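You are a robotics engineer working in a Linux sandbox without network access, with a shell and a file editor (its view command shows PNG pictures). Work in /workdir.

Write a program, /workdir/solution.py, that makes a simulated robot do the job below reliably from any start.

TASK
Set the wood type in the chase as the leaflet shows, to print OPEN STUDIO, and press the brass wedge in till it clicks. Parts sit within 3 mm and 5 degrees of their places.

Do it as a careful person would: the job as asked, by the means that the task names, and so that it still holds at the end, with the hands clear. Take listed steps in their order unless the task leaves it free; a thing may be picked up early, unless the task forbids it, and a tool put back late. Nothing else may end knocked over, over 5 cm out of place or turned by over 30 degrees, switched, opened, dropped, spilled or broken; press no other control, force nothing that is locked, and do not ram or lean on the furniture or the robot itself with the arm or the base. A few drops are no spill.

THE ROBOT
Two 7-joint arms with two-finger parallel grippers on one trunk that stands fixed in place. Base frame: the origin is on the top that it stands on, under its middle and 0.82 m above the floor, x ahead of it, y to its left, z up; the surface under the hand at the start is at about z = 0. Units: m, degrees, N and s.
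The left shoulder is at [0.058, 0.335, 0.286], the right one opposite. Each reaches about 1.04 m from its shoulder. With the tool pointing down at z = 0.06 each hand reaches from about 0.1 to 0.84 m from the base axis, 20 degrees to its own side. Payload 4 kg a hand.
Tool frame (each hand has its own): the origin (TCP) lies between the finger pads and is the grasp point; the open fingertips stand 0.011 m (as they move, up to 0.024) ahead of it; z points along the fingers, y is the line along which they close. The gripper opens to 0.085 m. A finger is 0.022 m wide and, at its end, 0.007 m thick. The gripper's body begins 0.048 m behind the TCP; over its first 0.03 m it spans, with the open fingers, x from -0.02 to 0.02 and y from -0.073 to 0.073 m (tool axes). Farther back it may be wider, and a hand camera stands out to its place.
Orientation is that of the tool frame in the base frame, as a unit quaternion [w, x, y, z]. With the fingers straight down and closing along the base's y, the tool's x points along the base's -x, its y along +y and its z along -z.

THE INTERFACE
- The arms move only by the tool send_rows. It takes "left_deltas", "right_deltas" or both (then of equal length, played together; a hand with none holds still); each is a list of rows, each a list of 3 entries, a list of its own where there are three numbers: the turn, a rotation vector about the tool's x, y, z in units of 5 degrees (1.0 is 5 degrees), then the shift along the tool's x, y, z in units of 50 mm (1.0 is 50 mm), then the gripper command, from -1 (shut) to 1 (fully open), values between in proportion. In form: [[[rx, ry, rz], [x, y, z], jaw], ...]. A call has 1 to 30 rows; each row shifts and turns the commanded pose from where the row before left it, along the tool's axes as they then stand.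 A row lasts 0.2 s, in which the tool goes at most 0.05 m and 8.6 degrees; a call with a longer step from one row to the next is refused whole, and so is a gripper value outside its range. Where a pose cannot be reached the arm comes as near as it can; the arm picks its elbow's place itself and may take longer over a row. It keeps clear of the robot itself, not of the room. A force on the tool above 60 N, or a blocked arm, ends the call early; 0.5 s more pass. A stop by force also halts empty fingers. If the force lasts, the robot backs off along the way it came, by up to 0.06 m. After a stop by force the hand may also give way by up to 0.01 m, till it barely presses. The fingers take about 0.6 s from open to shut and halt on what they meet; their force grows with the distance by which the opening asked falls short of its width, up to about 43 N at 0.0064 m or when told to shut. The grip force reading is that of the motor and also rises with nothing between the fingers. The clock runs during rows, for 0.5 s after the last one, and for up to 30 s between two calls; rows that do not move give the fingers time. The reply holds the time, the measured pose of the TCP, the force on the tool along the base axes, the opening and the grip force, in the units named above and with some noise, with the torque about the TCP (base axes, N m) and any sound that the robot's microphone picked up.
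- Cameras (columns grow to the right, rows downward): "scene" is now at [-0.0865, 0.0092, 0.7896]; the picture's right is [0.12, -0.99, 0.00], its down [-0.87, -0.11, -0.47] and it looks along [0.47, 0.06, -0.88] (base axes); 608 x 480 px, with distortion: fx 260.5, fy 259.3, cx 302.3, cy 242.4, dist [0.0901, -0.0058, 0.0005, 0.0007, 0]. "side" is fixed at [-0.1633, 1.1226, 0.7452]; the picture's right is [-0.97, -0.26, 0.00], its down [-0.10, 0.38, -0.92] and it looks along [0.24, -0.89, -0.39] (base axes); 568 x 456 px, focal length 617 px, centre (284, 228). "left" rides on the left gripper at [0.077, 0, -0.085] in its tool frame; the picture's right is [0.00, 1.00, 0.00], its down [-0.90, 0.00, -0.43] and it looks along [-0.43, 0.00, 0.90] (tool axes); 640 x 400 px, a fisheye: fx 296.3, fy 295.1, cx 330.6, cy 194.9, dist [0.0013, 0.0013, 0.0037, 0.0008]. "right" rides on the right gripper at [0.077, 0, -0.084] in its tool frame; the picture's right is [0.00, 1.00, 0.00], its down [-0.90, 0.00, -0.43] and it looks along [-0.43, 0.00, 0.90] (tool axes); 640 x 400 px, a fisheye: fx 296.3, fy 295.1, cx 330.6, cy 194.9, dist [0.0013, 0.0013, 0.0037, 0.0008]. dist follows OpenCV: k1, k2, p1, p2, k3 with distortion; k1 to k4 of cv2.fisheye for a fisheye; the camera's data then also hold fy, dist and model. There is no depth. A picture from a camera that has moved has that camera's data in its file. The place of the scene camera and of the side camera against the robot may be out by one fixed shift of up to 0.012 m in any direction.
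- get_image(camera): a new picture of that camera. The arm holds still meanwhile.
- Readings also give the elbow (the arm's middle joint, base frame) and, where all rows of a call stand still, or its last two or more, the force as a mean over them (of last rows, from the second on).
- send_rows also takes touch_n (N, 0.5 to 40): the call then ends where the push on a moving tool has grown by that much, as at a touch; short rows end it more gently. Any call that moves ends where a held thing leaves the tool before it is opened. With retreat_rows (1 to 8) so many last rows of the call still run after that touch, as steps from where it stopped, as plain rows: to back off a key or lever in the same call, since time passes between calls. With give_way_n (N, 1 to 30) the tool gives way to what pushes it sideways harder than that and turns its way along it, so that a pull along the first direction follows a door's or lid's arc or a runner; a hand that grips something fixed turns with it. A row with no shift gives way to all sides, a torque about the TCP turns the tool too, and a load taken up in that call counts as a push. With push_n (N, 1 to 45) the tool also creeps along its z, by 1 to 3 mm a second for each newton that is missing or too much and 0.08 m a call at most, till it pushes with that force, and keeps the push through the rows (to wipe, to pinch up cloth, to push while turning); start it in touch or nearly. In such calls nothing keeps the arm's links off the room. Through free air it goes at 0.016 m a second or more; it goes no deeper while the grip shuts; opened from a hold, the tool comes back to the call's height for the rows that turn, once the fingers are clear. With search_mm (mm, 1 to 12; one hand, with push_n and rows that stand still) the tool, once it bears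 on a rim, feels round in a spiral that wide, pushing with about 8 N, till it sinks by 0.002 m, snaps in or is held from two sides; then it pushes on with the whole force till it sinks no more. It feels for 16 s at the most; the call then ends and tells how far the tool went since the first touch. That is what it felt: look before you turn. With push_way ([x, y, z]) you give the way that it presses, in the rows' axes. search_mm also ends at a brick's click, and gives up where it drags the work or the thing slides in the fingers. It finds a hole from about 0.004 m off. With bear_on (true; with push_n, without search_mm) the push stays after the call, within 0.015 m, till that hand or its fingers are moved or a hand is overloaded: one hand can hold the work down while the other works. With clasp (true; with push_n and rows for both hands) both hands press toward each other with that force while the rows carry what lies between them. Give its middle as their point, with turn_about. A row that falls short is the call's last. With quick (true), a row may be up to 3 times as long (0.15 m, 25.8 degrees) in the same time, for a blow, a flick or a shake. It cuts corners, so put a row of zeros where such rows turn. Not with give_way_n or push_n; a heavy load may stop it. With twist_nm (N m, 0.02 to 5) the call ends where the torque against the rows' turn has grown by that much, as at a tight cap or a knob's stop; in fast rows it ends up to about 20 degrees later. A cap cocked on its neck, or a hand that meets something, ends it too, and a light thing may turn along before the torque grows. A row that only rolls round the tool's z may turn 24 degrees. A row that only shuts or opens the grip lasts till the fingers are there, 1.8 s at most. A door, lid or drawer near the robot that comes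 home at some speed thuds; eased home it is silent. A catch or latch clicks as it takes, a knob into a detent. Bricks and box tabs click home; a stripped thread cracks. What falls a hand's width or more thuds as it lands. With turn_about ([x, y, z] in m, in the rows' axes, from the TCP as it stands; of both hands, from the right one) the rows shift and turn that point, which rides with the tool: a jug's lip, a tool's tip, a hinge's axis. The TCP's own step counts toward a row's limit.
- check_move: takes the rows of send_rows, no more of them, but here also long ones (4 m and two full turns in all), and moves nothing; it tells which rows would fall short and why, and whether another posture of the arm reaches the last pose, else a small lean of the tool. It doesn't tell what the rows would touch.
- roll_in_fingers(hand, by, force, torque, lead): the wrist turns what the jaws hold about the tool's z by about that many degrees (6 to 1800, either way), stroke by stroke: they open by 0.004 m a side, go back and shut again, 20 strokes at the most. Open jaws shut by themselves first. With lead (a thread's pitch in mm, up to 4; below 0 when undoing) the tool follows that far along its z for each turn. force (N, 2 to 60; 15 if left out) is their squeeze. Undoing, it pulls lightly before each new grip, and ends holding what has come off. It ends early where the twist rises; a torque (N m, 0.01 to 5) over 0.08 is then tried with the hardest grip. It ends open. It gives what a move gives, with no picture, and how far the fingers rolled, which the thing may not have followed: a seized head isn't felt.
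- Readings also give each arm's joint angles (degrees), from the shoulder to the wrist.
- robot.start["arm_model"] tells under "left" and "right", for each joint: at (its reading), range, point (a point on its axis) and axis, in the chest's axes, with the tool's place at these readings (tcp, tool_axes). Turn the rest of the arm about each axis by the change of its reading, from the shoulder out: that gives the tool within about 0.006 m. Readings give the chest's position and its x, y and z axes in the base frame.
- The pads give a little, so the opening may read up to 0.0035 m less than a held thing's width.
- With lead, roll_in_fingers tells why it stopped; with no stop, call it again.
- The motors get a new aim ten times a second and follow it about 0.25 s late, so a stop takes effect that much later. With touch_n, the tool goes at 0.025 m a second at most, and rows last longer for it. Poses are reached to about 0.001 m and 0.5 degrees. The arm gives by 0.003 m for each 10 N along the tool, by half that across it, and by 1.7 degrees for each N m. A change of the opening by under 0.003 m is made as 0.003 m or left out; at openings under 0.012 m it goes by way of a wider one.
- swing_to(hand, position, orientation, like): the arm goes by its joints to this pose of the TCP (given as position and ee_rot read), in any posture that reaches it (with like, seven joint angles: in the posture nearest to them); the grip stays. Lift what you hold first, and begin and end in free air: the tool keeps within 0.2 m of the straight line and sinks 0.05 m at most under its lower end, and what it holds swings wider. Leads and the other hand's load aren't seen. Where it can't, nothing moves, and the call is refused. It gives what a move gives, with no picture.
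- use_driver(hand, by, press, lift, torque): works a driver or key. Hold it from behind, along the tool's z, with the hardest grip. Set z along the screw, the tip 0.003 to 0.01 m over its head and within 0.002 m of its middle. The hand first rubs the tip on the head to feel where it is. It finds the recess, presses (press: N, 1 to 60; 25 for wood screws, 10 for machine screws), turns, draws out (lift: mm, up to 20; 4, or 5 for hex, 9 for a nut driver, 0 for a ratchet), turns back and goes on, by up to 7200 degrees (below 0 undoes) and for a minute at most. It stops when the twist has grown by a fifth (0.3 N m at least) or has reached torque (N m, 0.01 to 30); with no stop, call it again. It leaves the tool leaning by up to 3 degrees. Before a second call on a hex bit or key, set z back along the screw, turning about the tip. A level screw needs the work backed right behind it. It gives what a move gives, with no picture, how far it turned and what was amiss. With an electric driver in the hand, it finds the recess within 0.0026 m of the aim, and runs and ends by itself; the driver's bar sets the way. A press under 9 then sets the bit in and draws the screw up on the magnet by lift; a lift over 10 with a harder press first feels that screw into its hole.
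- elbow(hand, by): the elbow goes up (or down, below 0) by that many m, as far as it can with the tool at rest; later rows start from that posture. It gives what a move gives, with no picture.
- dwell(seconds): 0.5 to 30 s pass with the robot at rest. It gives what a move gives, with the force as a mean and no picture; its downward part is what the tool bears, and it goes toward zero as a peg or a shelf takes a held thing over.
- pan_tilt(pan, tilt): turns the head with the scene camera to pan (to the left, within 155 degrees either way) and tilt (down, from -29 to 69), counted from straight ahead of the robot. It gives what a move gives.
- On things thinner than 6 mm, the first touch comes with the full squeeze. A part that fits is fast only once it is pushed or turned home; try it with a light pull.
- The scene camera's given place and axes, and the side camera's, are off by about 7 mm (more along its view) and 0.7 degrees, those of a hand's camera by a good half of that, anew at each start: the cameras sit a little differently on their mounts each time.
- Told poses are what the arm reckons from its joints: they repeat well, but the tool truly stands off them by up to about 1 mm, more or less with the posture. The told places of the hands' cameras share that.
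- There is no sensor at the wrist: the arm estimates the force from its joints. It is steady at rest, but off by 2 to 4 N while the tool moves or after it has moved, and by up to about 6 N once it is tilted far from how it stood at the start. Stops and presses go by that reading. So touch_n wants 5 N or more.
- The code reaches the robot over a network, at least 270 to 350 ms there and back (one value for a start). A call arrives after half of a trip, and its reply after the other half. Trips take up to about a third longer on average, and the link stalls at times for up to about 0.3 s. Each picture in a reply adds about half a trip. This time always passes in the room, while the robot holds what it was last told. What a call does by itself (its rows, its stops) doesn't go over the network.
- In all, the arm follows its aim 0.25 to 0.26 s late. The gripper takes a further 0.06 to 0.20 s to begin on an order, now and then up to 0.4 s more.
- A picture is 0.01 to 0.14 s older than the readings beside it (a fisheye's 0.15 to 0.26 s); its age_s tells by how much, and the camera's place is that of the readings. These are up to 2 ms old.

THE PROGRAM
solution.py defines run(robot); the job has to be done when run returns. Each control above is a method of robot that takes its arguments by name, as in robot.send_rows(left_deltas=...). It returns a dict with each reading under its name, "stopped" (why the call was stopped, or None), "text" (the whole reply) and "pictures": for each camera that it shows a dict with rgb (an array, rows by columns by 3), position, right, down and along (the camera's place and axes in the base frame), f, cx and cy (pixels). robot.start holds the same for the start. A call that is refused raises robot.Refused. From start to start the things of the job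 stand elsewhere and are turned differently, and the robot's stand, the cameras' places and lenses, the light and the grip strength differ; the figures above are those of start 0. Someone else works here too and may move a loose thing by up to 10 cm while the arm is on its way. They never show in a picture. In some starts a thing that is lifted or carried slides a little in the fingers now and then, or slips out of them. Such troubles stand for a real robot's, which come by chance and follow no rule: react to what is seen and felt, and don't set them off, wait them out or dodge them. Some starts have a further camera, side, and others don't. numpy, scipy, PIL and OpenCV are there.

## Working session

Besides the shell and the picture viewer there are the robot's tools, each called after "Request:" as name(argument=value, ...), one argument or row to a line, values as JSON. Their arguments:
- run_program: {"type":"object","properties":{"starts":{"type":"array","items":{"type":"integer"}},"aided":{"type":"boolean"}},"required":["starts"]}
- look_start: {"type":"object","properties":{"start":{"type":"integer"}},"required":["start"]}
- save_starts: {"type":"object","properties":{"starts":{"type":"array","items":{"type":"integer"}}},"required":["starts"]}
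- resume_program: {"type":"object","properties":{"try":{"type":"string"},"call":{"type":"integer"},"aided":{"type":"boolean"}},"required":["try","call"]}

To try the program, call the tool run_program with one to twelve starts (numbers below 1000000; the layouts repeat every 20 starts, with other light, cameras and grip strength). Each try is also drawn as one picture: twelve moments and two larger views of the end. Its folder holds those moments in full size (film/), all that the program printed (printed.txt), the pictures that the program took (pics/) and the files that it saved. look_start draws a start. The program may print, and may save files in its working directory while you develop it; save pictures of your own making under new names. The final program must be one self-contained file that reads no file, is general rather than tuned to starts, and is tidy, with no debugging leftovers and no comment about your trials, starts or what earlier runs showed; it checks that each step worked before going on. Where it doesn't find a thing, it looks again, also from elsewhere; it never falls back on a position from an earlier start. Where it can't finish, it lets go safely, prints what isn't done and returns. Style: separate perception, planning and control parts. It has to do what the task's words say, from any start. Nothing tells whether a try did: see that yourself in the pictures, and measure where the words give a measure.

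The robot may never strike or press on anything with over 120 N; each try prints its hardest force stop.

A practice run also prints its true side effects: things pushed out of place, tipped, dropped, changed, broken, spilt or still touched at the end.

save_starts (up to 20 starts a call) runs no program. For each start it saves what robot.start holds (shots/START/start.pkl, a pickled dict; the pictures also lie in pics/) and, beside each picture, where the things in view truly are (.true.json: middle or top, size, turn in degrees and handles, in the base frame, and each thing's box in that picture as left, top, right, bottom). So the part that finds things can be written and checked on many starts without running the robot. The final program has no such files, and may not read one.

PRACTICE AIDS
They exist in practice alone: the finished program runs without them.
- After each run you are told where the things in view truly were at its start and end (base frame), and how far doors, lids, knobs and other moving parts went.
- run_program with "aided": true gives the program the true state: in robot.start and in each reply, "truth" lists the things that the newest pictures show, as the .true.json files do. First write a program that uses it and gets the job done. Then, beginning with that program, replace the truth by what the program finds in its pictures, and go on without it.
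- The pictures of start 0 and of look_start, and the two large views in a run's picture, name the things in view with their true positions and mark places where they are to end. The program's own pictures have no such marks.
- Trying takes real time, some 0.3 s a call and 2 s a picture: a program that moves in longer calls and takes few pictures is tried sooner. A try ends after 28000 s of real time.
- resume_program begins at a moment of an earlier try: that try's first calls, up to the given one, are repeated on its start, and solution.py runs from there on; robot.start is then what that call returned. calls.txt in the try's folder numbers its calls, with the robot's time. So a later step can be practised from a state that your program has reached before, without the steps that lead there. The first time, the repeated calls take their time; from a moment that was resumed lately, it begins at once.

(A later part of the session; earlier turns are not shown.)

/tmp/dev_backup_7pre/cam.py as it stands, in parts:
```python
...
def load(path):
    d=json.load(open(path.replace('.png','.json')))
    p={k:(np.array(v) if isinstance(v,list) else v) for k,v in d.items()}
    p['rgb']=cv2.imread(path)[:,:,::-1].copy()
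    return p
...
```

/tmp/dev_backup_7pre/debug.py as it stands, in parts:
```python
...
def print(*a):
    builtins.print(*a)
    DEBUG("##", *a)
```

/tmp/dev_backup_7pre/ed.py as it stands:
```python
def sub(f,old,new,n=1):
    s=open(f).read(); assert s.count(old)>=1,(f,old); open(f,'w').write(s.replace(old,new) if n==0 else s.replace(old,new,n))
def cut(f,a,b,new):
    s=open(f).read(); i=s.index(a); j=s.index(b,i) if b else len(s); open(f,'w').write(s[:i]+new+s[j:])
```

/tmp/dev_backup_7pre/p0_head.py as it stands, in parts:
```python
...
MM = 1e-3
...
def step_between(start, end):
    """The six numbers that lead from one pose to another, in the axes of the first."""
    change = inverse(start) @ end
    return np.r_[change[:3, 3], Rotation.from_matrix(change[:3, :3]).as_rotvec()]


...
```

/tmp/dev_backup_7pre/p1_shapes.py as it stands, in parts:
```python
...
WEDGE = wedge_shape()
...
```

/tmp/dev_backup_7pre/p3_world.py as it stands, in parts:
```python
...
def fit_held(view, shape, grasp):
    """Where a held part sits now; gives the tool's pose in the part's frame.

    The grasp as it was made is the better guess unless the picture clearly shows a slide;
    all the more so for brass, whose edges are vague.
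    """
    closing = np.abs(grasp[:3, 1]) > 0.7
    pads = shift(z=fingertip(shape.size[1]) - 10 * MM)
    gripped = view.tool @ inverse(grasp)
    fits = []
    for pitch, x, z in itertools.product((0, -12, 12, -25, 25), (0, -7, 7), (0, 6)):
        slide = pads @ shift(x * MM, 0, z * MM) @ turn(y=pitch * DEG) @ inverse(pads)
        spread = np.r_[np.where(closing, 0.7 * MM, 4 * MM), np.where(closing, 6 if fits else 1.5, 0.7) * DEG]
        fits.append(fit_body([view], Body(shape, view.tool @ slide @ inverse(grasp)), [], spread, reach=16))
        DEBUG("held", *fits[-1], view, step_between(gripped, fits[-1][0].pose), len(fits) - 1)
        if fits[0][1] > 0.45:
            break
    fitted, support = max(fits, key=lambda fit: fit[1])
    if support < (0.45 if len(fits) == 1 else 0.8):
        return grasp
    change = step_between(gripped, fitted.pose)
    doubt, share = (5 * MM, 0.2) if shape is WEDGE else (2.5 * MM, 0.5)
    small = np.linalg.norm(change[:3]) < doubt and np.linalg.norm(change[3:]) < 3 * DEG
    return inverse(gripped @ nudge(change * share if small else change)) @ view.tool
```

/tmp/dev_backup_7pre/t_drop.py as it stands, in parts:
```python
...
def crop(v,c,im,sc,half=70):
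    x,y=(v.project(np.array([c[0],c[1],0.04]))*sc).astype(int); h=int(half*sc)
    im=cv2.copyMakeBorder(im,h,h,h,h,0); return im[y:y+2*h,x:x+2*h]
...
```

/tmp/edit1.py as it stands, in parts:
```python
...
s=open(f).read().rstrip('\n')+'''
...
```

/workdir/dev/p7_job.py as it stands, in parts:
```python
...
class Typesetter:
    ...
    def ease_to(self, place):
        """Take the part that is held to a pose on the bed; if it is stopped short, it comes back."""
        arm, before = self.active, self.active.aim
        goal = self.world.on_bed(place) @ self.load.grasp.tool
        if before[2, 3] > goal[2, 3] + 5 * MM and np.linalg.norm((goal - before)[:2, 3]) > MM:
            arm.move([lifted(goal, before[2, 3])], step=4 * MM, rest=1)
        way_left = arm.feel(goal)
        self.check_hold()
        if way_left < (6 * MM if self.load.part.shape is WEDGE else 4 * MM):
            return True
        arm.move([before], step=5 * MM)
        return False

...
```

Request:
run_program(
  starts=[43,46,50,55],
  aided=true,
)

```text
start 43: the program ran to its end; ended at 1073 s after 615 calls; force stops 0; side effects: none; picture: runs/037_start43/film.png
truly, at the start (base frame, m): type chase middle [0.298, -0.072, 0.034], turned -87.0 degrees; letter o block middle [0.288, 0.148, 0.038], turned -87.0 degrees; letter p block middle [0.354, 0.281, 0.038], turned -87.0 degrees; letter e block middle [0.219, 0.08, 0.038], turned -87.0 degrees; letter n block middle [0.285, 0.213, 0.038], turned -87.0 degrees; letter s block middle [0.211, 0.275, 0.038], turned -87.0 degrees; letter t block middle [0.363, 0.086, 0.038], turned -87.0 degrees; letter u block middle [0.357, 0.216, 0.038], turned -87.0 degrees; letter d block middle [0.213, 0.21, 0.038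], turned -87.0 degrees; letter i block middle [0.291, 0.083, 0.038], turned -87.0 degrees; letter o block middle [0.216, 0.145, 0.038], turned -87.0 degrees; end spacer middle [0.376, -0.243, 0.036], turned -87.0 degrees; spacing strip middle [0.304, -0.332, 0.036], turned -87.0 degrees; locking wedge middle [0.239, -0.334, 0.037], turned -87.0 degrees; type setting leaflet middle [0.542, -0.21, 0.143], turned -85.0 degrees; letter l block middle [0.36, 0.151, 0.038], turned -87.0 degrees
truly, at the end (base frame, m): type chase middle [0.298, -0.072, 0.034], turned -87.0 degrees; letter o block middle [0.34, -0.138, 0.042], turned -87.0 degrees; letter p block middle [0.339, -0.108, 0.042], turned -87.0 degrees; letter e block middle [0.337, -0.078, 0.042], turned -87.0 degrees; letter n block middle [0.336, -0.048, 0.042], turned -87.0 degrees; letter s block middle [0.284, -0.14, 0.042], turned -87.0 degrees; letter t block middle [0.283, -0.11, 0.042], turned -87.0 degrees; letter u block middle [0.281, -0.08, 0.042], turned -87.0 degrees; letter d block middle [0.28, -0.05, 0.042], turned -88.0 degrees; letter i block middle [0.279, -0.028, 0.042], turned -87.0 degrees; letter o block middle [0.277, -0.006, 0.042], turned -87.0 degrees; end spacer middle [0.334, -0.01, 0.04], turned -87.0 degrees; spacing strip middle [0.309, -0.071, 0.04], turned -87.0 degrees; locking wedge middle [0.243, -0.108, 0.047], turned -89.0 degrees; sponge middle [0.273, -0.525, 0.018]; paint tube middle [0.238, 0.442, 0.011], turned 91.0 degrees
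O is set
P is set
E is set
N is set
spacer is set
strip is set
S is set
T is set
U is set
D is set
another try: injected drop
I has slipped out of the fingers
another try: injected drop
I has slipped out of the fingers
I lies tilted by 5 degrees
moving I to a better place
I is set
O is set
another try: injected drop
wedge has slipped out of the fingers
wedge lies tilted by 14 degrees
moving wedge to a better place
another try: injected drop
wedge has slipped out of the fingers
wedge lies tilted by 75 degrees
not done, because wedge can't be taken up as it lies; still to be set: wedge

start 46: the program ran to its end; ended at 1136 s after 688 calls; force stops 0; side effects: none; picture: runs/037_start46/film.png
truly, at the start (base frame, m): type chase middle [0.292, -0.002, 0.034], turned -88.0 degrees; letter o block middle [0.285, 0.218, 0.038], turned -88.0 degrees; letter p block middle [0.352, 0.35, 0.038], turned -88.0 degrees; letter e block middle [0.215, 0.15, 0.038], turned -88.0 degrees; letter n block middle [0.282, 0.283, 0.038], turned -88.0 degrees; letter s block middle [0.208, 0.345, 0.038], turned -88.0 degrees; letter t block middle [0.359, 0.155, 0.038], turned -88.0 degrees; letter u block middle [0.354, 0.285, 0.038], turned -88.0 degrees; letter d block middle [0.21, 0.28, 0.038], turned -88.0 degrees; letter i block middle [0.287, 0.153, 0.038], turned -88.0 degrees; letter o block middle [0.213, 0.215, 0.038], turned -88.0 degrees; end spacer middle [0.368, -0.174, 0.036], turned -88.0 degrees; spacing strip middle [0.296, -0.262, 0.036], turned -88.0 degrees; locking wedge middle [0.231, -0.264, 0.037], turned -88.0 degrees; filbert brush middle [0.648, 0.253, 0.144], turned 126.0 degrees; medium bottle pump middle [0.66, 0.385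, 0.163], slid to -0.0 (shut 0.0, open 0.014)
truly, at the end (base frame, m): type chase middle [0.292, -0.002, 0.034], turned -88.0 degrees; letter o block middle [0.334, -0.069, 0.042], turned -88.0 degrees; letter p block middle [0.333, -0.039, 0.042], turned -88.0 degrees; letter e block middle [0.332, -0.009, 0.042], turned -88.0 degrees; letter n block middle [0.33, 0.022, 0.042], turned -88.0 degrees; letter s block middle [0.278, -0.071, 0.042], turned -88.0 degrees; letter t block middle [0.277, -0.041, 0.042], turned -88.0 degrees; letter u block middle [0.275, -0.011, 0.042], turned -88.0 degrees; letter d block middle [0.274, 0.019, 0.042], turned -88.0 degrees; letter i block middle [0.274, 0.041, 0.042], turned -88.0 degrees; letter o block middle [0.273, 0.064, 0.042], turned -88.0 degrees; end spacer middle [0.329, 0.06, 0.04], turned -88.0 degrees; spacing strip middle [0.303, -0.002, 0.04], turned -88.0 degrees; locking wedge middle [0.244, -0.004, 0.042], turned -88.0 degrees; paint tube middle [0.238, 0.492, 0.011], turned 91.0 degrees; sponge middle [0.273, -0.475, 0.018]
truly, parts that move: medium bottle pump slides from 0 (shut) to 14 (open) mm: -0 at the start, -0 to -0 on the way, -0 at the end
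another try: injected drop
O has slipped out of the fingers
another try: injected drop
O has slipped out of the fingers
O lies tilted by 90 degrees
moving O to a better place
O is set
P is set
another try: injected drop
E has slipped out of the fingers
E is set
N is set
another try: injected drop
spacer has slipped out of the fingers
spacer is set
strip is set
S is set
T is set
another try: injected drop
U has slipped out of the fingers
U lies tilted by 180 degrees
moving U to a better place
U lies tilted by 90 degrees
moving U to a better place
U is set
D is set
I is set
O is set
OPEN STUDIO is set and the wedge has clicked home

start 50: the program ran to its end; ended at 1751 s after 962 calls; force stops 0; side effects: none; picture: runs/037_start50/film.png
truly, at the start (base frame, m): type chase middle [0.297, 0.056, 0.034], turned -90.0 degrees; letter o block middle [0.296, 0.276, 0.038], turned -90.0 degrees; letter p block middle [0.367, 0.407, 0.038], turned -90.0 degrees; letter e block middle [0.224, 0.211, 0.038], turned -90.0 degrees; letter n block middle [0.296, 0.341, 0.038], turned -90.0 degrees; letter s block middle [0.223, 0.406, 0.038], turned -90.0 degrees; letter t block middle [0.368, 0.212, 0.038], turned -90.0 degrees; letter u block middle [0.368, 0.342, 0.038], turned -90.0 degrees; letter d block middle [0.224, 0.341, 0.038], turned -90.0 degrees; letter i block middle [0.296, 0.211, 0.038], turned -90.0 degrees; letter o block middle [0.224, 0.276, 0.038], turned -90.0 degrees; end spacer middle [0.368, -0.118, 0.036], turned -90.0 degrees; spacing strip middle [0.293, -0.204, 0.036], turned -90.0 degrees; locking wedge middle [0.228, -0.204, 0.037], turned -90.0 degrees; filbert brush middle [0.648, 0.303, 0.144], turned 126.0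 degrees; type setting leaflet middle [0.508, -0.091, 0.143], turned -91.0 degrees
truly, at the end (base frame, m): type chase middle [0.297, 0.056, 0.034], turned -90.0 degrees; letter o block middle [0.337, -0.011, 0.042], turned -90.0 degrees; letter p block middle [0.336, 0.019, 0.042], turned -90.0 degrees; letter e block middle [0.336, 0.049, 0.042], turned -90.0 degrees; letter n block middle [0.336, 0.079, 0.042], turned -90.0 degrees; letter s block middle [0.28, -0.012, 0.042], turned -90.0 degrees; letter t block middle [0.28, 0.018, 0.042], turned -90.0 degrees; letter u block middle [0.28, 0.048, 0.042], turned -90.0 degrees; letter d block middle [0.28, 0.078, 0.042], turned -90.0 degrees; letter i block middle [0.28, 0.1, 0.042], turned -90.0 degrees; letter o block middle [0.28, 0.124, 0.042], turned -89.0 degrees; end spacer middle [0.336, 0.117, 0.04], turned -90.0 degrees; spacing strip middle [0.308, 0.056, 0.04], turned -90.0 degrees; locking wedge middle [0.249, 0.056, 0.042], turned -90.0 degrees; paint tube middle [0.238, 0.542, 0.011], turned 91.0 degrees; paint tube middle [0.286, 0.542, 0.011], turned 91.0 degrees
truly, parts that move: hair dryer power switch turns from 0 (shut) to 50 (open) degrees: -0 at the start, -0 to -0 on the way, -0 at the end
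O is set
P is set
another try: injected drop
E has slipped out of the fingers
E is set
moving N to a better place
N is set
spacer is set
another try: strip is not where it was
moving strip to a better place
another try: injected drop
strip has slipped out of the fingers
strip lies tilted by 7 degrees
moving strip to a better place
strip is set
moving S to a better place
another try: injected drop
S has slipped out of the fingers
S lies tilted by 180 degrees
moving S to a better place
S lies tilted by 90 degrees
moving S to a better place
S lies tilted by 90 degrees
moving S to a better place
S lies tilted by 90 degrees
moving S to a better place
S is set
another try: injected drop
T has slipped out of the fingers
moving T to a better place
T is set
U is set
D is set
I is set
another try: injected drop
O has slipped out of the fingers
O lies tilted by 180 degrees
moving O to a better place
O lies tilted by 90 degrees
moving O to a better place
O lies tilted by 90 degrees
moving O to a better place
O is set
OPEN STUDIO is set and the wedge has clicked home

start 55: the program ran to its end; ended at 1343 s after 758 calls; force stops 0; side effects: none; picture: runs/037_start55/film.png
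truly, at the start (base frame, m): type chase middle [0.271, 0.0, 0.034], turned -90.0 degrees; letter o block middle [0.271, 0.22, 0.038], turned -90.0 degrees; letter p block middle [0.343, 0.35, 0.038], turned -90.0 degrees; letter e block middle [0.199, 0.155, 0.038], turned -90.0 degrees; letter n block middle [0.271, 0.285, 0.038], turned -90.0 degrees; letter s block middle [0.199, 0.35, 0.038], turned -90.0 degrees; letter t block middle [0.343, 0.155, 0.038], turned -90.0 degrees; letter u block middle [0.343, 0.285, 0.038], turned -90.0 degrees; letter d block middle [0.199, 0.285, 0.038], turned -90.0 degrees; letter i block middle [0.271, 0.155, 0.038], turned -90.0 degrees; letter o block middle [0.199, 0.22, 0.038], turned -90.0 degrees; end spacer middle [0.341, -0.175, 0.036], turned -90.0 degrees; spacing strip middle [0.266, -0.26, 0.036], turned -90.0 degrees; locking wedge middle [0.201, -0.26, 0.037], turned -90.0 degrees; filbert brush middle [0.598, 0.253, 0.144], turned 126.0 degrees; type setting leaflet middle [0.485, -0.089, 0.143], turned -94.0 degrees
truly, at the end (base frame, m): type chase middle [0.271, 0.0, 0.034], turned -90.0 degrees; letter o block middle [0.31, -0.068, 0.042], turned -90.0 degrees; letter p block middle [0.31, -0.038, 0.042], turned -90.0 degrees; letter e block middle [0.31, -0.008, 0.042], turned -90.0 degrees; letter n block middle [0.31, 0.022, 0.042], turned -90.0 degrees; letter s block middle [0.254, -0.068, 0.042], turned -90.0 degrees; letter t block middle [0.254, -0.038, 0.042], turned -90.0 degrees; letter u block middle [0.254, -0.008, 0.042], turned -90.0 degrees; letter d block middle [0.254, 0.022, 0.042], turned -90.0 degrees; letter i block middle [0.246, 0.054, 0.037], turned 74.0 degrees; letter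 o block middle [0.199, 0.22, 0.038], turned -90.0 degrees; end spacer middle [0.31, 0.06, 0.04], turned -90.0 degrees; spacing strip middle [0.282, -0.001, 0.04], turned -90.0 degrees; locking wedge middle [0.201, -0.26, 0.037], turned -90.0 degrees; hair dryer power switch middle [0.434, -0.577, 0.065], turned to -0.0 degrees (shut 0.0, open 50.0); paint tube middle [0.188, 0.492, 0.011], turned 91.0 degrees
truly, parts that move: hair dryer power switch turns from 0 (shut) to 50 (open) degrees: -0 at the start, -0 to -0 on the way, -0 at the end
O is set
P is set
another try: injected drop
E has slipped out of the fingers
E is set
N is set
spacer is set
another try: injected drop
strip has slipped out of the fingers
strip lies tilted by 10 degrees
moving strip to a better place
strip is set
S is set
T is set
U is set
another try: injected drop
D has slipped out of the fingers
D lies tilted by 66 degrees
moving D to a better place
another try: the fingers missed D
D lies tilted by 72 degrees
moving D to a better place
another try: the fingers missed D
D lies tilted by 7 degrees
moving D to a better place
D is set
another try: injected drop
I has slipped out of the fingers
I lies tilted by 90 degrees
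not done, because I can't be taken up as it lies; still to be set: I, O, wedge
```

```bash
cd /workdir/runs; for r in 037_start55 037_start43; do tail -45 $r/debug.txt | grep -v "^refit\|^hit\|^move\|^check" | cut -c1-150 | tail -8; ls $r/pics/*.png | tail -4; done; python3 - <<'EOF'
from PIL import Image
import glob
ims=[]
for r in ('037_start55','037_start43'):
    f=sorted(glob.glob(f'/workdir/runs/{r}/pics/*.png'))[-4:]
    ims+=[Image.open(x).convert('RGB').crop((120,20,540,330)) for x in (f[0],f[1],f[2])]
W=Image.new('RGB',(420*3,620))
for i,m in enumerate(ims): W.paste(m,((i%3)*420,(i//3)*310))
W.save('/tmp/v.png')
EOF
```

```text
box 4 [247.   55.4  37. ] 0.75 0.75
relief [(90, -5), (90, -5), (90, 38), (90, 38)]
## I lies tilted by 90 degrees
## not done, because I can't be taken up as it lies; still to be set: I, O, wedge
037_start55/pics/802_right.png
037_start55/pics/805_right.png
037_start55/pics/808_right.png
037_start55/pics/813_right.png
box 4 [ 246.2 -116.5   44.6] 0.46 0.6
relief [(75, 564), (75, 564), (105, -245), (105, -245)]
## wedge lies tilted by 75 degrees
## not done, because wedge can't be taken up as it lies; still to be set: wedge
037_start43/pics/660_right.png
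037_start43/pics/663_right.png
037_start43/pics/666_right.png
037_start43/pics/670_right.png
```

View /tmp/v.png

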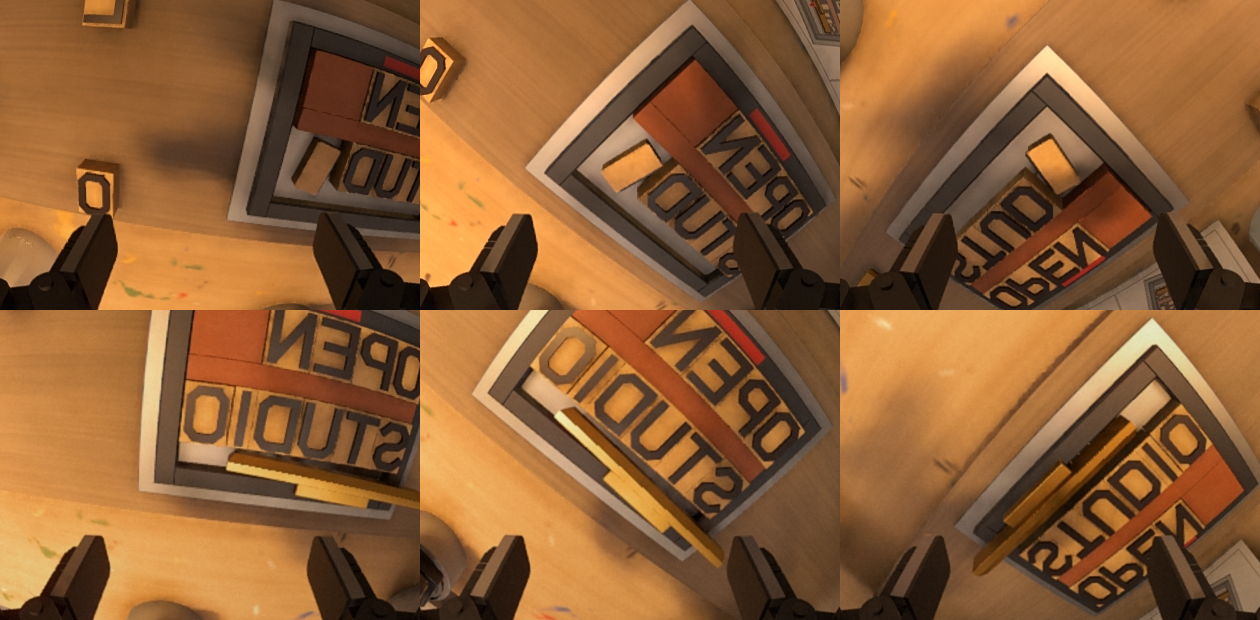

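```bash
cd /workdir/runs; for d in 01[0-9]* 02* 03*; do [ -f $d/debug.txt ] && grep -H -B1 "held thing left the tool" $d/debug.txt | awk -v d=$d '/move/{match($0,/\[[^]]*\]/); p=substr($0,RSTART,RLENGTH); if ($0 ~ /held thing left/) {match($0,/in row [0-9]+/); print d, q, "->", p, substr($0,RSTART,RLENGTH)}; q=p}'; done | head -50
```

```text
014_start25 [275.2, -53.8, 105.3] -> [243.4, 25.5, 104.6] in row 4
015_start25 [265.0, -171.3, 104.6] -> [268.7, -49.8, 104.7] in row 4
015_start29 [258.1, 315.7, 105.6] -> [271.1, 31.6, 104.9] in row 9
015_start29 [271.0, 30.5, 105.1] -> [260.0, 204.7, 105.0] in row 6
016_start106 [285.7, 217.5, 105.8] -> [317.0, -64.6, 105.7] in row 9
016_start117 [237.1, -271.2, 52.8] -> [237.6, -271.4, 105.3] in row 4
016_start117 [237.6, -271.4, 105.3] -> [237.6, -271.4, 105.2] in row 1
017_start29 [180.5, 242.8, 104.9] -> [276.0, 181.9, 104.6] in row 5
017_start29 [284.4, -65.6, 53.5] -> [284.4, -65.2, 104.8] in row 4
017_start29 [208.6, 249.7, 104.7] -> [209.5, 241.9, 104.6] in row 1
018_start29 [249.6, -48.7, 52.5] -> [250.1, -48.6, 105.0] in row 4
021_start33 [323.0, 339.0, 105.1] -> [311.2, 31.4, 104.6] in row 10
026_start33 [307.6, -104.5, 127.6] -> [306.8, -103.7, 127.6] in row 4
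029_start50 [223.7, 339.9, 105.3] -> [255.3, 133.0, 105.2] in row 7
030_start45  -> [277.5, -73.8, 126.4] in row 1
030_start47 [342.3, 205.0, 126.1] -> [341.7, 203.7, 86.2] in row 3
031_start44 [195.9, 287.3, 105.3] -> [238.9, 31.0, 104.3] in row 9
032_start51 [271.2, 220.3, 105.9] -> [293.0, -63.9, 105.1] in row 9
032_start51 [271.2, 160.2, 106.0] -> [245.8, 81.3, 105.9] in row 4
032_start52 [219.4, 240.6, 105.2] -> [299.6, 120.6, 105.5] in row 5
032_start52 [284.9, 370.5, 54.1] -> [285.1, 370.4, 105.4] in row 4
032_start52 [308.6, -171.4, 54.7] -> [308.8, -170.8, 105.1] in row 4
033_start52 [332.1, -171.1, 53.6] -> [331.8, -171.4, 126.6] in row 5
035_start1 [289.9, -113.2, 81.2] -> [290.8, -111.6, 69.1] in row 5
036_start1 [296.4, -101.5, 54.9] -> [295.9, -101.0, 105.3] in row 4
```

```bash
cd /workdir/runs; grep "^##" 032_start52/debug.txt | head -24 | cut -c1-90 | tr '\n' '|'; echo; n=$(grep -n "E met something" 032_start52/debug.txt | head -1 | cut -d: -f1); sed -n "$((n-22)),$((n+2))p" 032_start52/debug.txt | sed 's/ J\[.*//; s/the force on the tool changed.*//' | cut -c1-150
```

```text
## O is set|## P is set|## another try: E met something on its way into the chase|## another try: E met something on its way into the chase|## another try: the right arm stopped on its way: stopped in row 5 (right hand): the held |## E has slipped out of the fingers|## E lies tilted by 180 degrees|## moving E to a better place|## E lies tilted by 90 degrees|## moving E to a better place|## E is set|## moving N to a better place|## another try: N slipped in the fingers|## N has slipped out of the fingers|## moving N to a better place|## N is set|## spacer is set|## another try: strip slipped in the fingers|## strip has slipped out of the fingers|## strip lies tilted by 90 degrees|##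 not done, because strip can't be taken up as it lies; still to be set: strip, S, T, U, |
move 214.9 l [271.2, 399.4, 163.1] e[-0.2, -0.1, 0.0] F[-0.1, -0.1, 0.3] w85.1 elbow 0.052  
move 216.5 l [225.0, 524.5, 184.6] e[-0.1, -1.0, 0.4] F[-0.5, -1.0, 0.4] w85.1   
move 218.2 l [225.1, 524.5, 184.2] e[-0.0, -1.0, 0.0] F[0.5, -0.9, -0.8] w85.1 elbow 0.060  
move 220.0 l [199.9, 619.6, 200.3] e[-0.1, -0.4, 0.3] F[-0.2, -0.7, -0.1] w85.1   
check right every row is in reach
move 223.7 r [279.4, -353.0, 214.3] e[0.4, -0.2, 0.6] F[1.0, 1.3, 2.4] w64.4   
move 225.8 r [279.3, -352.9, 214.2] e[0.3, -0.1, 0.5] F[1.3, -0.1, 1.7] w64.4 elbow -0.039  
move 230.8 r [221.2, 238.9, 106.6] e[1.2, 0.5, 1.6] F[0.6, 1.2, -1.3] w64.4   
hit E [219.3 238.8 26.1] yaw -87.16 tilt 0.0 s0.90 ncc0.00 r1.41
hit E [219.3 238.9 26.2] yaw -87.40 tilt 0.0 s0.93 ncc0.64 r1.35
move 233.2 r [220.0, 239.3, 81.0] e[0.7, 0.5, 1.2] F[0.1, 0.5, -0.4] w54.2   
move 235.5 r [219.6, 238.6, 54.7] e[0.3, -0.2, 0.9] F[2.6, 0.0, 0.5] w54.2 {'touch_n': 7}  
move 237.5 r [219.4, 238.8, 54.5] e[0.1, -0.0, 0.7] F[1.9, 0.6, 0.5] w39.9   
move 240.0 r [218.9, 238.6, 105.5] e[-0.4, -0.2, 0.5] F[0.5, -0.3, 0.4] w39.9   
move 242.4 r [321.1, 86.8, 105.0] e[-0.8, 0.3, 0.0] F[-0.1, 1.6, 0.1] w39.9   
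held E [-0.7, -0.4, -2.1, 0.1, -0.2, -0.0] s0.66 #0
chase [299.6 88.0 26.1] yaw -87.14 tilt 0.0 s0.78
move 244.5 r [321.8, 86.8, 90.4] e[-0.0, 0.2, -0.4] F[1.2, 1.0, -0.6] w39.9   
move 247.3 r [321.7, 87.4, 62.5] e[-0.2, 0.8, 2.2] F[1.4, 1.1, 2.4] w39.9 {'touch_n': 7} stopped in row 8 (right hand): 
move 248.6 r [322.8, 80.9, 62.6] e[0.6, 1.1, 2.3] F[0.3, 2.9, 4.6] w39.9 {'touch_n': 7}  
move 249.8 r [322.7, 80.6, 62.5] e[0.5, 0.3, 4.1] F[0.2, 1.9, 7.8] w39.9 {'touch_n': 7}  
move 250.8 r [322.7, 80.6, 62.6] e[0.5, 0.8, 2.3] F[0.8, 3.0, 4.2] w39.9   
## another try: E met something on its way into the chase
move 252.7 r [322.6, 79.0, 127.5] e[0.4, -0.8, 0.5] F[1.1, 1.1, -0.1] w39.9   
move 254.9 r [219.3, 237.6, 126.9] e[-0.2, -0.8, -0.1] F[0.7, -0.4, -0.3] w39.9   
```

```bash
cd /workdir/runs; n=$(grep -n "E met something" 032_start52/debug.txt | sed -n 2p | cut -d: -f1); sed -n "$((n-12)),$((n))p" 032_start52/debug.txt | sed 's/ J\[.*//; s/the force on the tool changed.*//' | cut -c1-150; echo; grep -c "met something on its way" 0[12]*/printed.txt 032*/printed.txt | grep -v ":0"; echo; grep -h "^held" 021*/debug.txt 029*/debug.txt 032*/debug.txt | python3 -c "
import sys,re,numpy as np
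for l in sys.stdin:
    m=re.match(r'held (\w+) \[(.*)\] s([\d.]+) #(\d+)',l); v=np.array(eval(m[2]))
    if np.abs(v[:3]).max()>1.6 or np.abs(v[3:]).max()>1.5 or float(m[3])<0.5: print(l.strip())
" | head -50
```

```text
held E [3.6, -0.3, -1.6, 0.1, -12.3, 0.0] s0.56 #6
held E [2.3, -0.3, -4.8, 0.1, -12.6, 0.0] s0.86 #7
held E [-2.8, -0.4, -5.2, 0.1, 9.8, 0.0] s0.77 #13
held E [-8.8, -0.1, 1.1, 0.1, 12.0, -0.0] s0.53 #16
held E [-8.5, -0.3, -4.9, 0.1, 12.9, 0.0] s0.68 #17
held E [6.9, -0.4, -0.9, 0.1, -25.1, 0.1] s0.59 #18
held E [5.8, -0.3, -4.0, 0.1, -25.2, -0.0] s0.70 #19
held E [13.4, -0.3, 0.6, 0.1, -25.3, 0.1] s0.50 #20
chase [299.6 88.1 26.6] yaw -87.17 tilt 0.0 s0.75
move 289.0 r [322.2, 84.4, 95.1] e[-0.0, 0.3, 0.3] F[2.2, 0.8, 0.4] w39.9   
move 291.7 r [321.6, 84.7, 68.4] e[-0.6, 0.7, 4.1] F[1.2, 0.5, 1.1] w39.9 {'touch_n': 7} stopped in row 8 (right hand): 
move 293.7 r [323.1, 83.8, 94.7] e[0.9, -0.4, -0.2] F[0.4, 0.2, -0.4] w39.9   
## another try: E met something on its way into the chase

013_start22/printed.txt:1
013_start8/printed.txt:1
014_start24/printed.txt:1
015_start22/printed.txt:1
015_start29/printed.txt:5
017_start29/printed.txt:2
024_start33/printed.txt:1
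025_start33/printed.txt:1
026_start33/printed.txt:1
029_start42/printed.txt:1
029_start43/printed.txt:1
032_start52/printed.txt:2

held wedge [0.1, 1.7, -0.4, -0.2, -0.1, 0.1] s0.82 #0
held wedge [0.1, -2.9, -0.2, -0.6, -0.1, 0.0] s0.92 #0
held strip [1.7, -0.4, 0.5, 0.1, -0.0, 0.1] s0.97 #0
held wedge [-0.0, -2.0, 0.1, -0.5, -0.0, -0.1] s0.85 #0
held wedge [0.1, -3.2, -0.6, -0.6, -0.1, -0.0] s0.97 #0
held P [0.0, 0.1, 0.5, -0.0, 0.1, 0.0] s0.37 #0
held P [-4.1, 0.3, -1.7, -0.1, 1.8, -0.0] s0.85 #2
held P [-6.7, 0.2, -4.2, -0.1, 3.0, -0.0] s0.74 #3
held P [-4.3, 0.3, -0.2, -0.1, 7.6, -0.0] s0.62 #6
held P [-8.4, 0.2, -2.2, -0.1, 12.7, -0.0] s0.51 #8
held P [-10.3, 0.1, -5.4, -0.0, 11.8, -0.0] s0.56 #9
held P [3.8, 0.3, 0.2, -0.1, -10.8, -0.0] s0.59 #12
held wedge [0.0, -3.5, 0.6, -0.1, 0.2, 0.2] s0.72 #0
held P [-0.1, 0.3, -1.9, -0.1, -0.1, 0.0] s0.74 #0
held wedge [-0.0, -1.8, 1.0, -0.4, 0.1, 0.1] s0.79 #0
held U [-0.0, 0.2, -2.4, -0.1, -0.4, -0.0] s0.96 #0
held S [1.7, -0.5, -0.1, 0.2, 0.2, -0.0] s0.71 #0
held S [-1.0, 0.1, -2.1, -0.0, 0.0, 0.0] s1.00 #0
held D [-1.1, 0.1, -1.8, -0.0, 0.1, -0.0] s0.80 #0
held wedge [0.1, -2.5, -1.6, -0.6, -0.0, 0.0] s0.83 #0
held wedge [-0.1, -2.8, -0.1, -0.6, 0.0, -0.1] s0.96 #0
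held P [0.6, 0.1, 1.3, 0.0, 0.2, 0.0] s0.41 #0
held P [-4.3, -0.2, -2.0, 0.1, 2.4, 0.0] s0.50 #2
held wedge [0.2, -2.7, 0.4, -0.3, -0.0, 0.2] s0.78 #0
held wedge [0.3, -2.4, -0.1, -0.3, -0.2, 0.1] s0.72 #0
held wedge [0.2, -2.3, -0.1, -0.1, -0.2, 0.1] s0.89 #0
held E [-0.7, -0.4, -2.1, 0.1, -0.2, -0.0] s0.66 #0
held E [-0.8, -0.2, -1.0, 0.1, -0.1, -0.0] s0.41 #0
held E [-0.5, -0.3, -6.3, 0.1, 2.3, 0.0] s0.83 #1
held E [-5.7, -0.2, -0.7, 0.1, 1.8, -0.0] s0.63 #4
held E [-6.2, -0.4, -5.6, 0.1, -0.0, 0.0] s0.57 #5
held E [3.6, -0.3, -1.6, 0.1, -12.3, 0.0] s0.56 #6
held E [2.3, -0.3, -4.8, 0.1, -12.6, 0.0] s0.86 #7
held E [-2.8, -0.4, -5.2, 0.1, 9.8, 0.0] s0.77 #13
held E [-8.8, -0.1, 1.1, 0.1, 12.0, -0.0] s0.53 #16
held E [-8.5, -0.3, -4.9, 0.1, 12.9, 0.0] s0.68 #17
held E [6.9, -0.4, -0.9, 0.1, -25.1, 0.1] s0.59 #18
held E [5.8, -0.3, -4.0, 0.1, -25.2, -0.0] s0.70 #19
held E [13.4, -0.3, 0.6, 0.1, -25.3, 0.1] s0.50 #20
held wedge [0.0, 0.1, -1.9, -0.0, 0.0, 0.1] s0.65 #0
held O [-1.7, 0.3, -0.1, -0.1, -0.2, -0.0] s0.96 #0
held wedge [0.1, -4.4, 0.1, -0.0, -0.1, -0.0] s0.68 #0
held wedge [-0.0, -2.1, -1.4, -0.5, 0.1, 0.1] s0.80 #0
held P [1.0, 0.1, 2.5, 0.0, 0.4, 0.0] s0.65 #0
held wedge [-0.0, -3.9, -1.2, -0.3, 0.0, -0.0] s0.72 #0
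held P [1.8, 0.2, -0.3, -0.1, 0.1, -0.0] s0.82 #0
held strip [1.8, 0.2, 0.7, -0.1, -0.1, -0.0] s1.00 #0
held wedge [0.1, -1.7, -0.6, -0.8, -0.0, 0.1] s0.86 #0
```

```bash
cd /workdir/dev; python3 -B - <<'EOF'
from ed import *
sub('p7_job.py','''        if way_left < (6 * MM if self.load.part.shape is WEDGE else 4 * MM):
''','''        if way_left < 6 * MM:
''')
sub('p3_world.py','''    fitted, support = max(fits, key=lambda fit: fit[1])
''','''    fitted, support = max(fits, key=lambda fit: fit[1] - 0.25 * np.linalg.norm(step_between(gripped, fit[0].pose)[3:]))
''')
EOF
awk 'length>120 && !/DEBUG\(/' p[0-9]_*.py; cat p2_vision.py
```

```text
# ======================================================================================
# Perception: pictures, edge matching and template search
# ======================================================================================

@dataclass(eq=False)
class Body:
    """A shape at a pose; a fallen one doesn't stand upright on the board or on the chase's bed."""
    shape: Shape
    pose: np.ndarray
    fallen: bool = False

    @property
    def middle(self):
        return transform(self.pose, self.shape.middle)

    def corners(self, margin=0.0):
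        return transform(self.pose, CORNERS * (self.shape.extent + 2 * margin) + self.shape.middle)

    def outline(self, margin=0.0):
        return hull(self.corners(margin))


def cast(origin, rays, bodies):
    """The depth and the material that each ray meets first."""
    depth, material = np.full(len(rays), np.inf), np.full(len(rays), BOARD)
    for body in bodies:
        toward = body.middle - origin
        near = np.flatnonzero(toward @ toward - (rays @ toward) ** 2 < body.shape.radius ** 2)
        if len(near) == 0:
            continue
        start, local = transform(inverse(body.pose), origin), rays[near] @ body.pose[:3, :3]
        for solid in body.shape.solids:
            entry = solid.depth(start, local)
            first = entry < depth[near]
            depth[near[first]], material[near[first]] = entry[first], solid.material
    return depth, material


def contrast_weights(inner, outer):
    """Weights of the log colours that tell one material from another, hue before brightness."""
    change = LOG_COLOUR[outer] - LOG_COLOUR[inner]
    weights = change - 0.7 * change.mean(axis=-1, keepdims=True)
    for material, hue in HUES.items():
        weights = np.where((np.equal(inner, material) | np.equal(outer, material))[..., None], hue, weights)
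    scale = (weights * change).sum(axis=-1, keepdims=True)
    return weights * scale / np.maximum(scale ** 2, 1e-4)


class View:
    """One picture with its camera model and whatever of the robot hides a part of it."""

    def __init__(self, picture, mount=None, tool=None, opening=None):
        self.lens = picture
        self.rgb = np.asarray(picture["rgb"], np.float32)
        axes = np.stack([picture["right"], picture["down"], picture["along"]], axis=1)
        self.told = pose(picture["position"], Rotation.from_matrix(axes).as_matrix())
        self.pose = self.told if mount is None else self.told @ mount
        self.tool = tool
        self.screens = [] if tool is None else [Body(gripper_shape(opening), tool)]

    @property
    def eye(self):
        return self.pose[:3, 3]

    def project(self, points, camera=None):
        camera, lens = self.pose if camera is None else camera, self.lens
        x, y, z = np.moveaxis((points - camera[:3, 3]) @ camera[:3, :3], -1, 0)
        if lens.get("model") == "fisheye":
            radius = np.hypot(x, y) + 1e-12
            angle = np.arctan2(radius, z)
            scale = angle * np.polyval([*lens["dist"][::-1], 1], angle ** 2) / radius
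            x, y = x * scale, y * scale
        else:
            k1, k2, p1, p2, k3 = lens.get("dist", np.zeros(5))
            x, y = x / np.maximum(z, 1e-3), y / np.maximum(z, 1e-3)
            r2 = np.minimum(x * x + y * y, 4)
            scale = np.polyval([k3, k2, k1, 1], r2)
            x, y = (x * scale + 2 * p1 * x * y + p2 * (r2 + 2 * x * x),
                    y * scale + 2 * p2 * x * y + p1 * (r2 + 2 * y * y))
        return np.stack([lens["cx"] + lens["f"] * x, lens["cy"] + lens.get("fy", lens["f"]) * y], -1)

    def covers(self, pixels, margin=4):
        rows, columns = self.rgb.shape[:2]
        inside = ((pixels >= margin) & (pixels < [columns - margin, rows - margin])).all(axis=-1)
        if self.lens.get("model") == "fisheye":
            off_axis = np.linalg.norm(pixels - [self.lens["cx"], self.lens["cy"]], axis=-1)
            inside &= off_axis < 1.05 * self.lens["f"]
        return inside

    def colours(self, pixels):
        """The colours at an array of rows by columns of picture positions."""
        pixels = pixels.astype(np.float32)
        return cv2.remap(self.rgb, pixels[..., 0], pixels[..., 1], cv2.INTER_LINEAR,
                         borderMode=cv2.BORDER_REPLICATE)

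    def sees(self, points):
        """Which points lie in the picture, clear of the fingers."""
        rays = unit(points - self.eye)
        return self.covers(self.project(points)) & np.isinf(cast(self.eye, rays, self.screens)[0])

    def shows(self, body):
        return self.sees(transform(body.pose, body.shape.points)).mean() > 0.6


@dataclass
class Edges:
    """Edge points of a body (in its frame) and where a picture shows them, across the edge."""
    view: View
    points: np.ndarray
    pixels: np.ndarray
    normals: np.ndarray
    expected: int

    def misfit(self, body_pose, camera=None):
        shown = self.view.project(transform(body_pose, self.points), camera)
        return ((shown - self.pixels) * self.normals).sum(axis=1)


def match_edges(view, body, others, reach):
    """Find, within reach pixels, the body's edges at which two materials should meet."""
    local = body.shape.points
    points, tangents = transform(body.pose, local), body.shape.tangents @ body.pose[:3, :3].T
    rays, distance = unit(points - view.eye), np.linalg.norm(points - view.eye, axis=1)
    across = unit(np.cross(rays, tangents))
    pixels = view.project(points)
    bodies = [body, *others, *view.screens]

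    def meets(chosen, offset):
        return cast(view.eye, unit(rays[chosen] + across[chosen] * offset / view.lens["f"]), bodies)

    chosen = np.flatnonzero(view.covers(pixels))
    (depth_in, inner), (depth_out, outer) = meets(chosen, -0.1), meets(chosen, 0.1)
    usable = ((inner != outer) & (np.minimum(inner, outer) > HIDDEN)
              & ~(np.isin(inner, (WOOD, BOARD)) & np.isin(outer, (WOOD, BOARD)))
              & (np.abs(np.minimum(depth_in, depth_out) - distance[chosen]) < 0.7 * MM))
    chosen, inner, outer = chosen[usable], inner[usable], outer[usable]
    clean = (meets(chosen, -1.8)[1] == inner) & (meets(chosen, 1.8)[1] == outer)
    chosen, weights = chosen[clean], contrast_weights(inner[clean], outer[clean])
    if len(chosen) == 0:
        return Edges(view, np.zeros((0, 3)), np.zeros((0, 2)), np.zeros((0, 2)), 0)

    points, pixels = points[chosen], pixels[chosen]
    along = unit(view.project(points + tangents[chosen] * MM) - pixels)
    normals = along @ [[0, 1], [-1, 0]]
    normals *= np.sign(((view.project(points + across[chosen] * MM) - pixels) * normals).sum(axis=1))[:, None]
    steps = np.arange(-reach - 3, reach + 3.1, 0.5)
    line = pixels[:, None] + steps[:, None] * normals[:, None]
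    offset, found = locate_step(sum(view.colours(line + side * along[:, None]) for side in (-1, 0, 1)) / 3 + 4,
                                steps, weights, reach)
    return Edges(view, local[chosen][found], (pixels + normals * offset[:, None])[found],
                 normals[found], len(chosen))


def locate_step(profiles, steps, weights, reach):
    """Where each colour profile changes in the way that its weights ask for, and whether it does.

    A picture's hue is softer than its brightness, so the weights only pick the edge; its place
    is then taken from the change of colour that is really there.
    """
    rows = np.arange(len(profiles))
    change, steps = profiles[:, 4:] - profiles[:, :-4], steps[2:-2]
    response = (change / profiles.mean(axis=1, keepdims=True) * weights[:, None]).sum(axis=2)
    rough = np.argmax(np.where(np.abs(steps) <= reach, response * np.exp(-0.4 * (steps / reach) ** 2), -1), axis=1)
    jump = change[rows, rough - 2] + change[rows, rough + 2]
    sharp = (change * jump[:, None]).sum(axis=2)
    peak = np.argmax(np.where(np.abs(steps - steps[rough, None]) <= 1.5, sharp, -np.inf), axis=1)
    before, top, after = (sharp[rows, peak + side] for side in (-1, 0, 1))
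    fraction = np.clip(0.25 * (before - after) / np.minimum(before - 2 * top + after, -1e-6), -0.5, 0.5)
    return steps[peak] + fraction, response[rows, rough] > 0.12


def robust_solve(misfit, values, spread, scale):
    """Gauss-Newton steps on misfit (pixels), outliers weighted down, values held to 0 +- spread."""
    for _ in range(4):
        errors = misfit(values)
        slopes = np.stack([misfit(values + step) - errors for step in np.eye(len(values)) * 1e-5], 1) / 1e-5
        weighted = slopes.T / (1 + (errors / scale) ** 2) ** 2 / (4 * scale) ** 2
        values = values - np.linalg.solve(weighted @ slopes + np.diag(spread ** -2.0),
                                          weighted @ errors + values / spread ** 2)
    return values


def freedom(x, y, z, roll, pitch, yaw):
    """How far a pose may be off in its own axes, given in mm and degrees."""
    return np.maximum([x * MM, y * MM, z * MM, roll * DEG, pitch * DEG, yaw * DEG], 1e-6)


STANDING = freedom(8, 8, 0.4, 0, 0, 12)


def fit_body(views, body, others, spread=STANDING, reach=8):
    """Fit a body to pictures; gives the fitted body and the share of its edges that agree."""
    values = np.zeros(6)
    for window in [size for size in (16, 8, 4) if size <= reach] + [2, 2]:
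        fitted = Body(body.shape, body.pose @ nudge(values))
        matches = [match_edges(view, fitted, others, window) for view in views]
        if sum(len(edges.points) for edges in matches) < 20:
            return body, 0.0

        def misfit(trial):
            return np.concatenate([edges.misfit(body.pose @ nudge(trial)) for edges in matches])

        values = robust_solve(misfit, values, spread, window / 2.5)
    tolerance = max(0.8, 0.45 * MM * views[0].lens["f"] / np.linalg.norm(body.middle - views[0].eye))
    support = (np.abs(misfit(values)) < tolerance).sum() / sum(edges.expected for edges in matches)
    return Body(body.shape, body.pose @ nudge(values)), support


def fit_mount(views, chase, others):
    """How a hand camera sits on its mount, from pictures of the chase taken from several sides."""
    values = np.zeros(12)
    spread = np.r_[freedom(5, 5, 5, 0.6, 0.6, 0.6), freedom(15, 15, 0.3, 0.1, 0.1, 5)]
    for window in (16, 8, 4, 2, 2):
        fitted = Body(CHASE, chase.pose @ nudge(values[6:]))
        for view in views:
            view.pose = view.told @ nudge(values[:6])
        matches = [match_edges(view, fitted, others, window) for view in views]

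        def misfit(trial):
            mount, place = nudge(trial[:6]), chase.pose @ nudge(trial[6:])
            return np.concatenate([edges.misfit(place, edges.view.told @ mount) for edges in matches])

        values = robust_solve(misfit, values, spread, window / 2.5)
    support = (np.abs(misfit(values)) < 1.0).sum() / max(sum(edges.expected for edges in matches), 1)
    return nudge(values[:6]), Body(CHASE, chase.pose @ nudge(values[6:])), support


def grid(width, depth, cell):
    """Points of a flat grid about the origin, rows along y and columns along x."""
    x, y = ((np.arange(count) - (count - 1) / 2) * cell for count in
            (2 * round(width / cell / 2) + 1, 2 * round(depth / cell / 2) + 1))
    return np.stack([*np.meshgrid(x, y), np.zeros((len(y), len(x)))], axis=-1)


def key_contrast(view, shape, points):
    """How much more the picture looks like the shape's key material than its ground, at points."""
    weights = contrast_weights(shape.ground, shape.key)
    return (np.log(view.colours(view.project(points)) + 4) @ weights).astype(np.float32)


def likeness(view, body):
    """How well the picture of a block's top agrees with the letter that it should bear, up to 1."""
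    cell = 0.5 * MM
    points = transform(body.pose, grid(*body.shape.size[:2], cell) + [0, 0, body.shape.height - MM])
    flat = points.reshape(-1, 3)
    material = cast(view.eye, unit(flat - view.eye), [body, *view.screens])[1].reshape(points.shape[:2])
    blur = np.linalg.norm(body.middle - view.eye) / view.lens["f"] / cell
    expected = cv2.GaussianBlur((material == INK).astype(np.float32), (0, 0), blur)
    usable = np.isin(material, (INK, WOOD)) & view.covers(view.project(points))
    usable = cv2.erode(usable.astype(np.uint8), np.ones((3, 3))) > 0
    if usable.mean() < 0.4:
        return 0.0
    return np.corrcoef(expected[usable], key_contrast(view, body.shape, points)[usable])[0, 1]


def template(shape, cell):
    """The key material of a shape as seen from straight above; round a letter it is half dark."""
    border = {IRON: 0, INK: 6 * MM}.get(shape.key, 16 * MM)
    points = grid(shape.size[0] + border, shape.size[1] + border, cell / 3)
    above = np.array([0, 0, 10.0])
    material = cast(above, unit(points.reshape(-1, 3) - above), [Body(shape, np.eye(4))])[1]
    mask = (material == shape.key) + 0.7 * ((material == BOARD) & (shape.key == INK))
    mask = cv2.GaussianBlur(mask.reshape(points.shape[:2]).astype(np.float32), (0, 0), 2.0)
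    return mask[(len(mask) // 2) % 3::3, (mask.shape[1] // 2) % 3::3]


def search(view, shapes, centre, radius, base, threshold):
    """Rough poses, best first, of upright shapes of one kind that stand at the height base."""
    kind = shapes[0]
    cell = 3 * MM if kind is CHASE else 1.5 * MM if kind.key == INK else 2 * MM
    height = base + (kind.height / 2 if kind.key in (BROWN, BRASS) else kind.height - MM)
    side = 2 * (radius + kind.radius + 10 * MM)
    points = grid(side, side, cell) + [centre[0], centre[1], height]
    picture = key_contrast(view, kind, points)
    clear = view.sees(points.reshape(-1, 3)).reshape(picture.shape)
    if not clear.any():
        return []
    picture[~clear] = np.median(picture[clear])
    middle = len(picture) // 2
    templates = [template(shape, cell) for shape in shapes]
    hits = []
    for yaw in np.arange(0, 360, 10 if kind.radius < 40 * MM else 4):
        spin = cv2.getRotationMatrix2D((middle, middle), float(yaw), 1)
        turned = cv2.warpAffine(picture, spin, picture.shape, borderMode=cv2.BORDER_REPLICATE)
        for shape, pattern in zip(shapes, templates):
            if shape.symmetric and yaw >= 180:
                continue
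            score = cv2.matchTemplate(turned, pattern, cv2.TM_CCOEFF_NORMED)
            peaks = (score > threshold) & (score == cv2.dilate(score, np.ones((9, 9))))
            for row, column in zip(*np.nonzero(peaks)):
                window = turned[row:row + pattern.shape[0], column:column + pattern.shape[1]]
                x, y = (np.array([column, row]) - (np.array(score.shape[::-1]) - 1) / 2) * cell
                if np.hypot(x, y) < radius and window.std() > 0.3 * pattern.std():
                    place = shift(centre[0], centre[1], base) @ turn(z=yaw * DEG) @ shift(x, y)
                    hits.append((score[row, column], Body(shape, place)))
    return sorted(hits, key=lambda hit: -hit[0])
```

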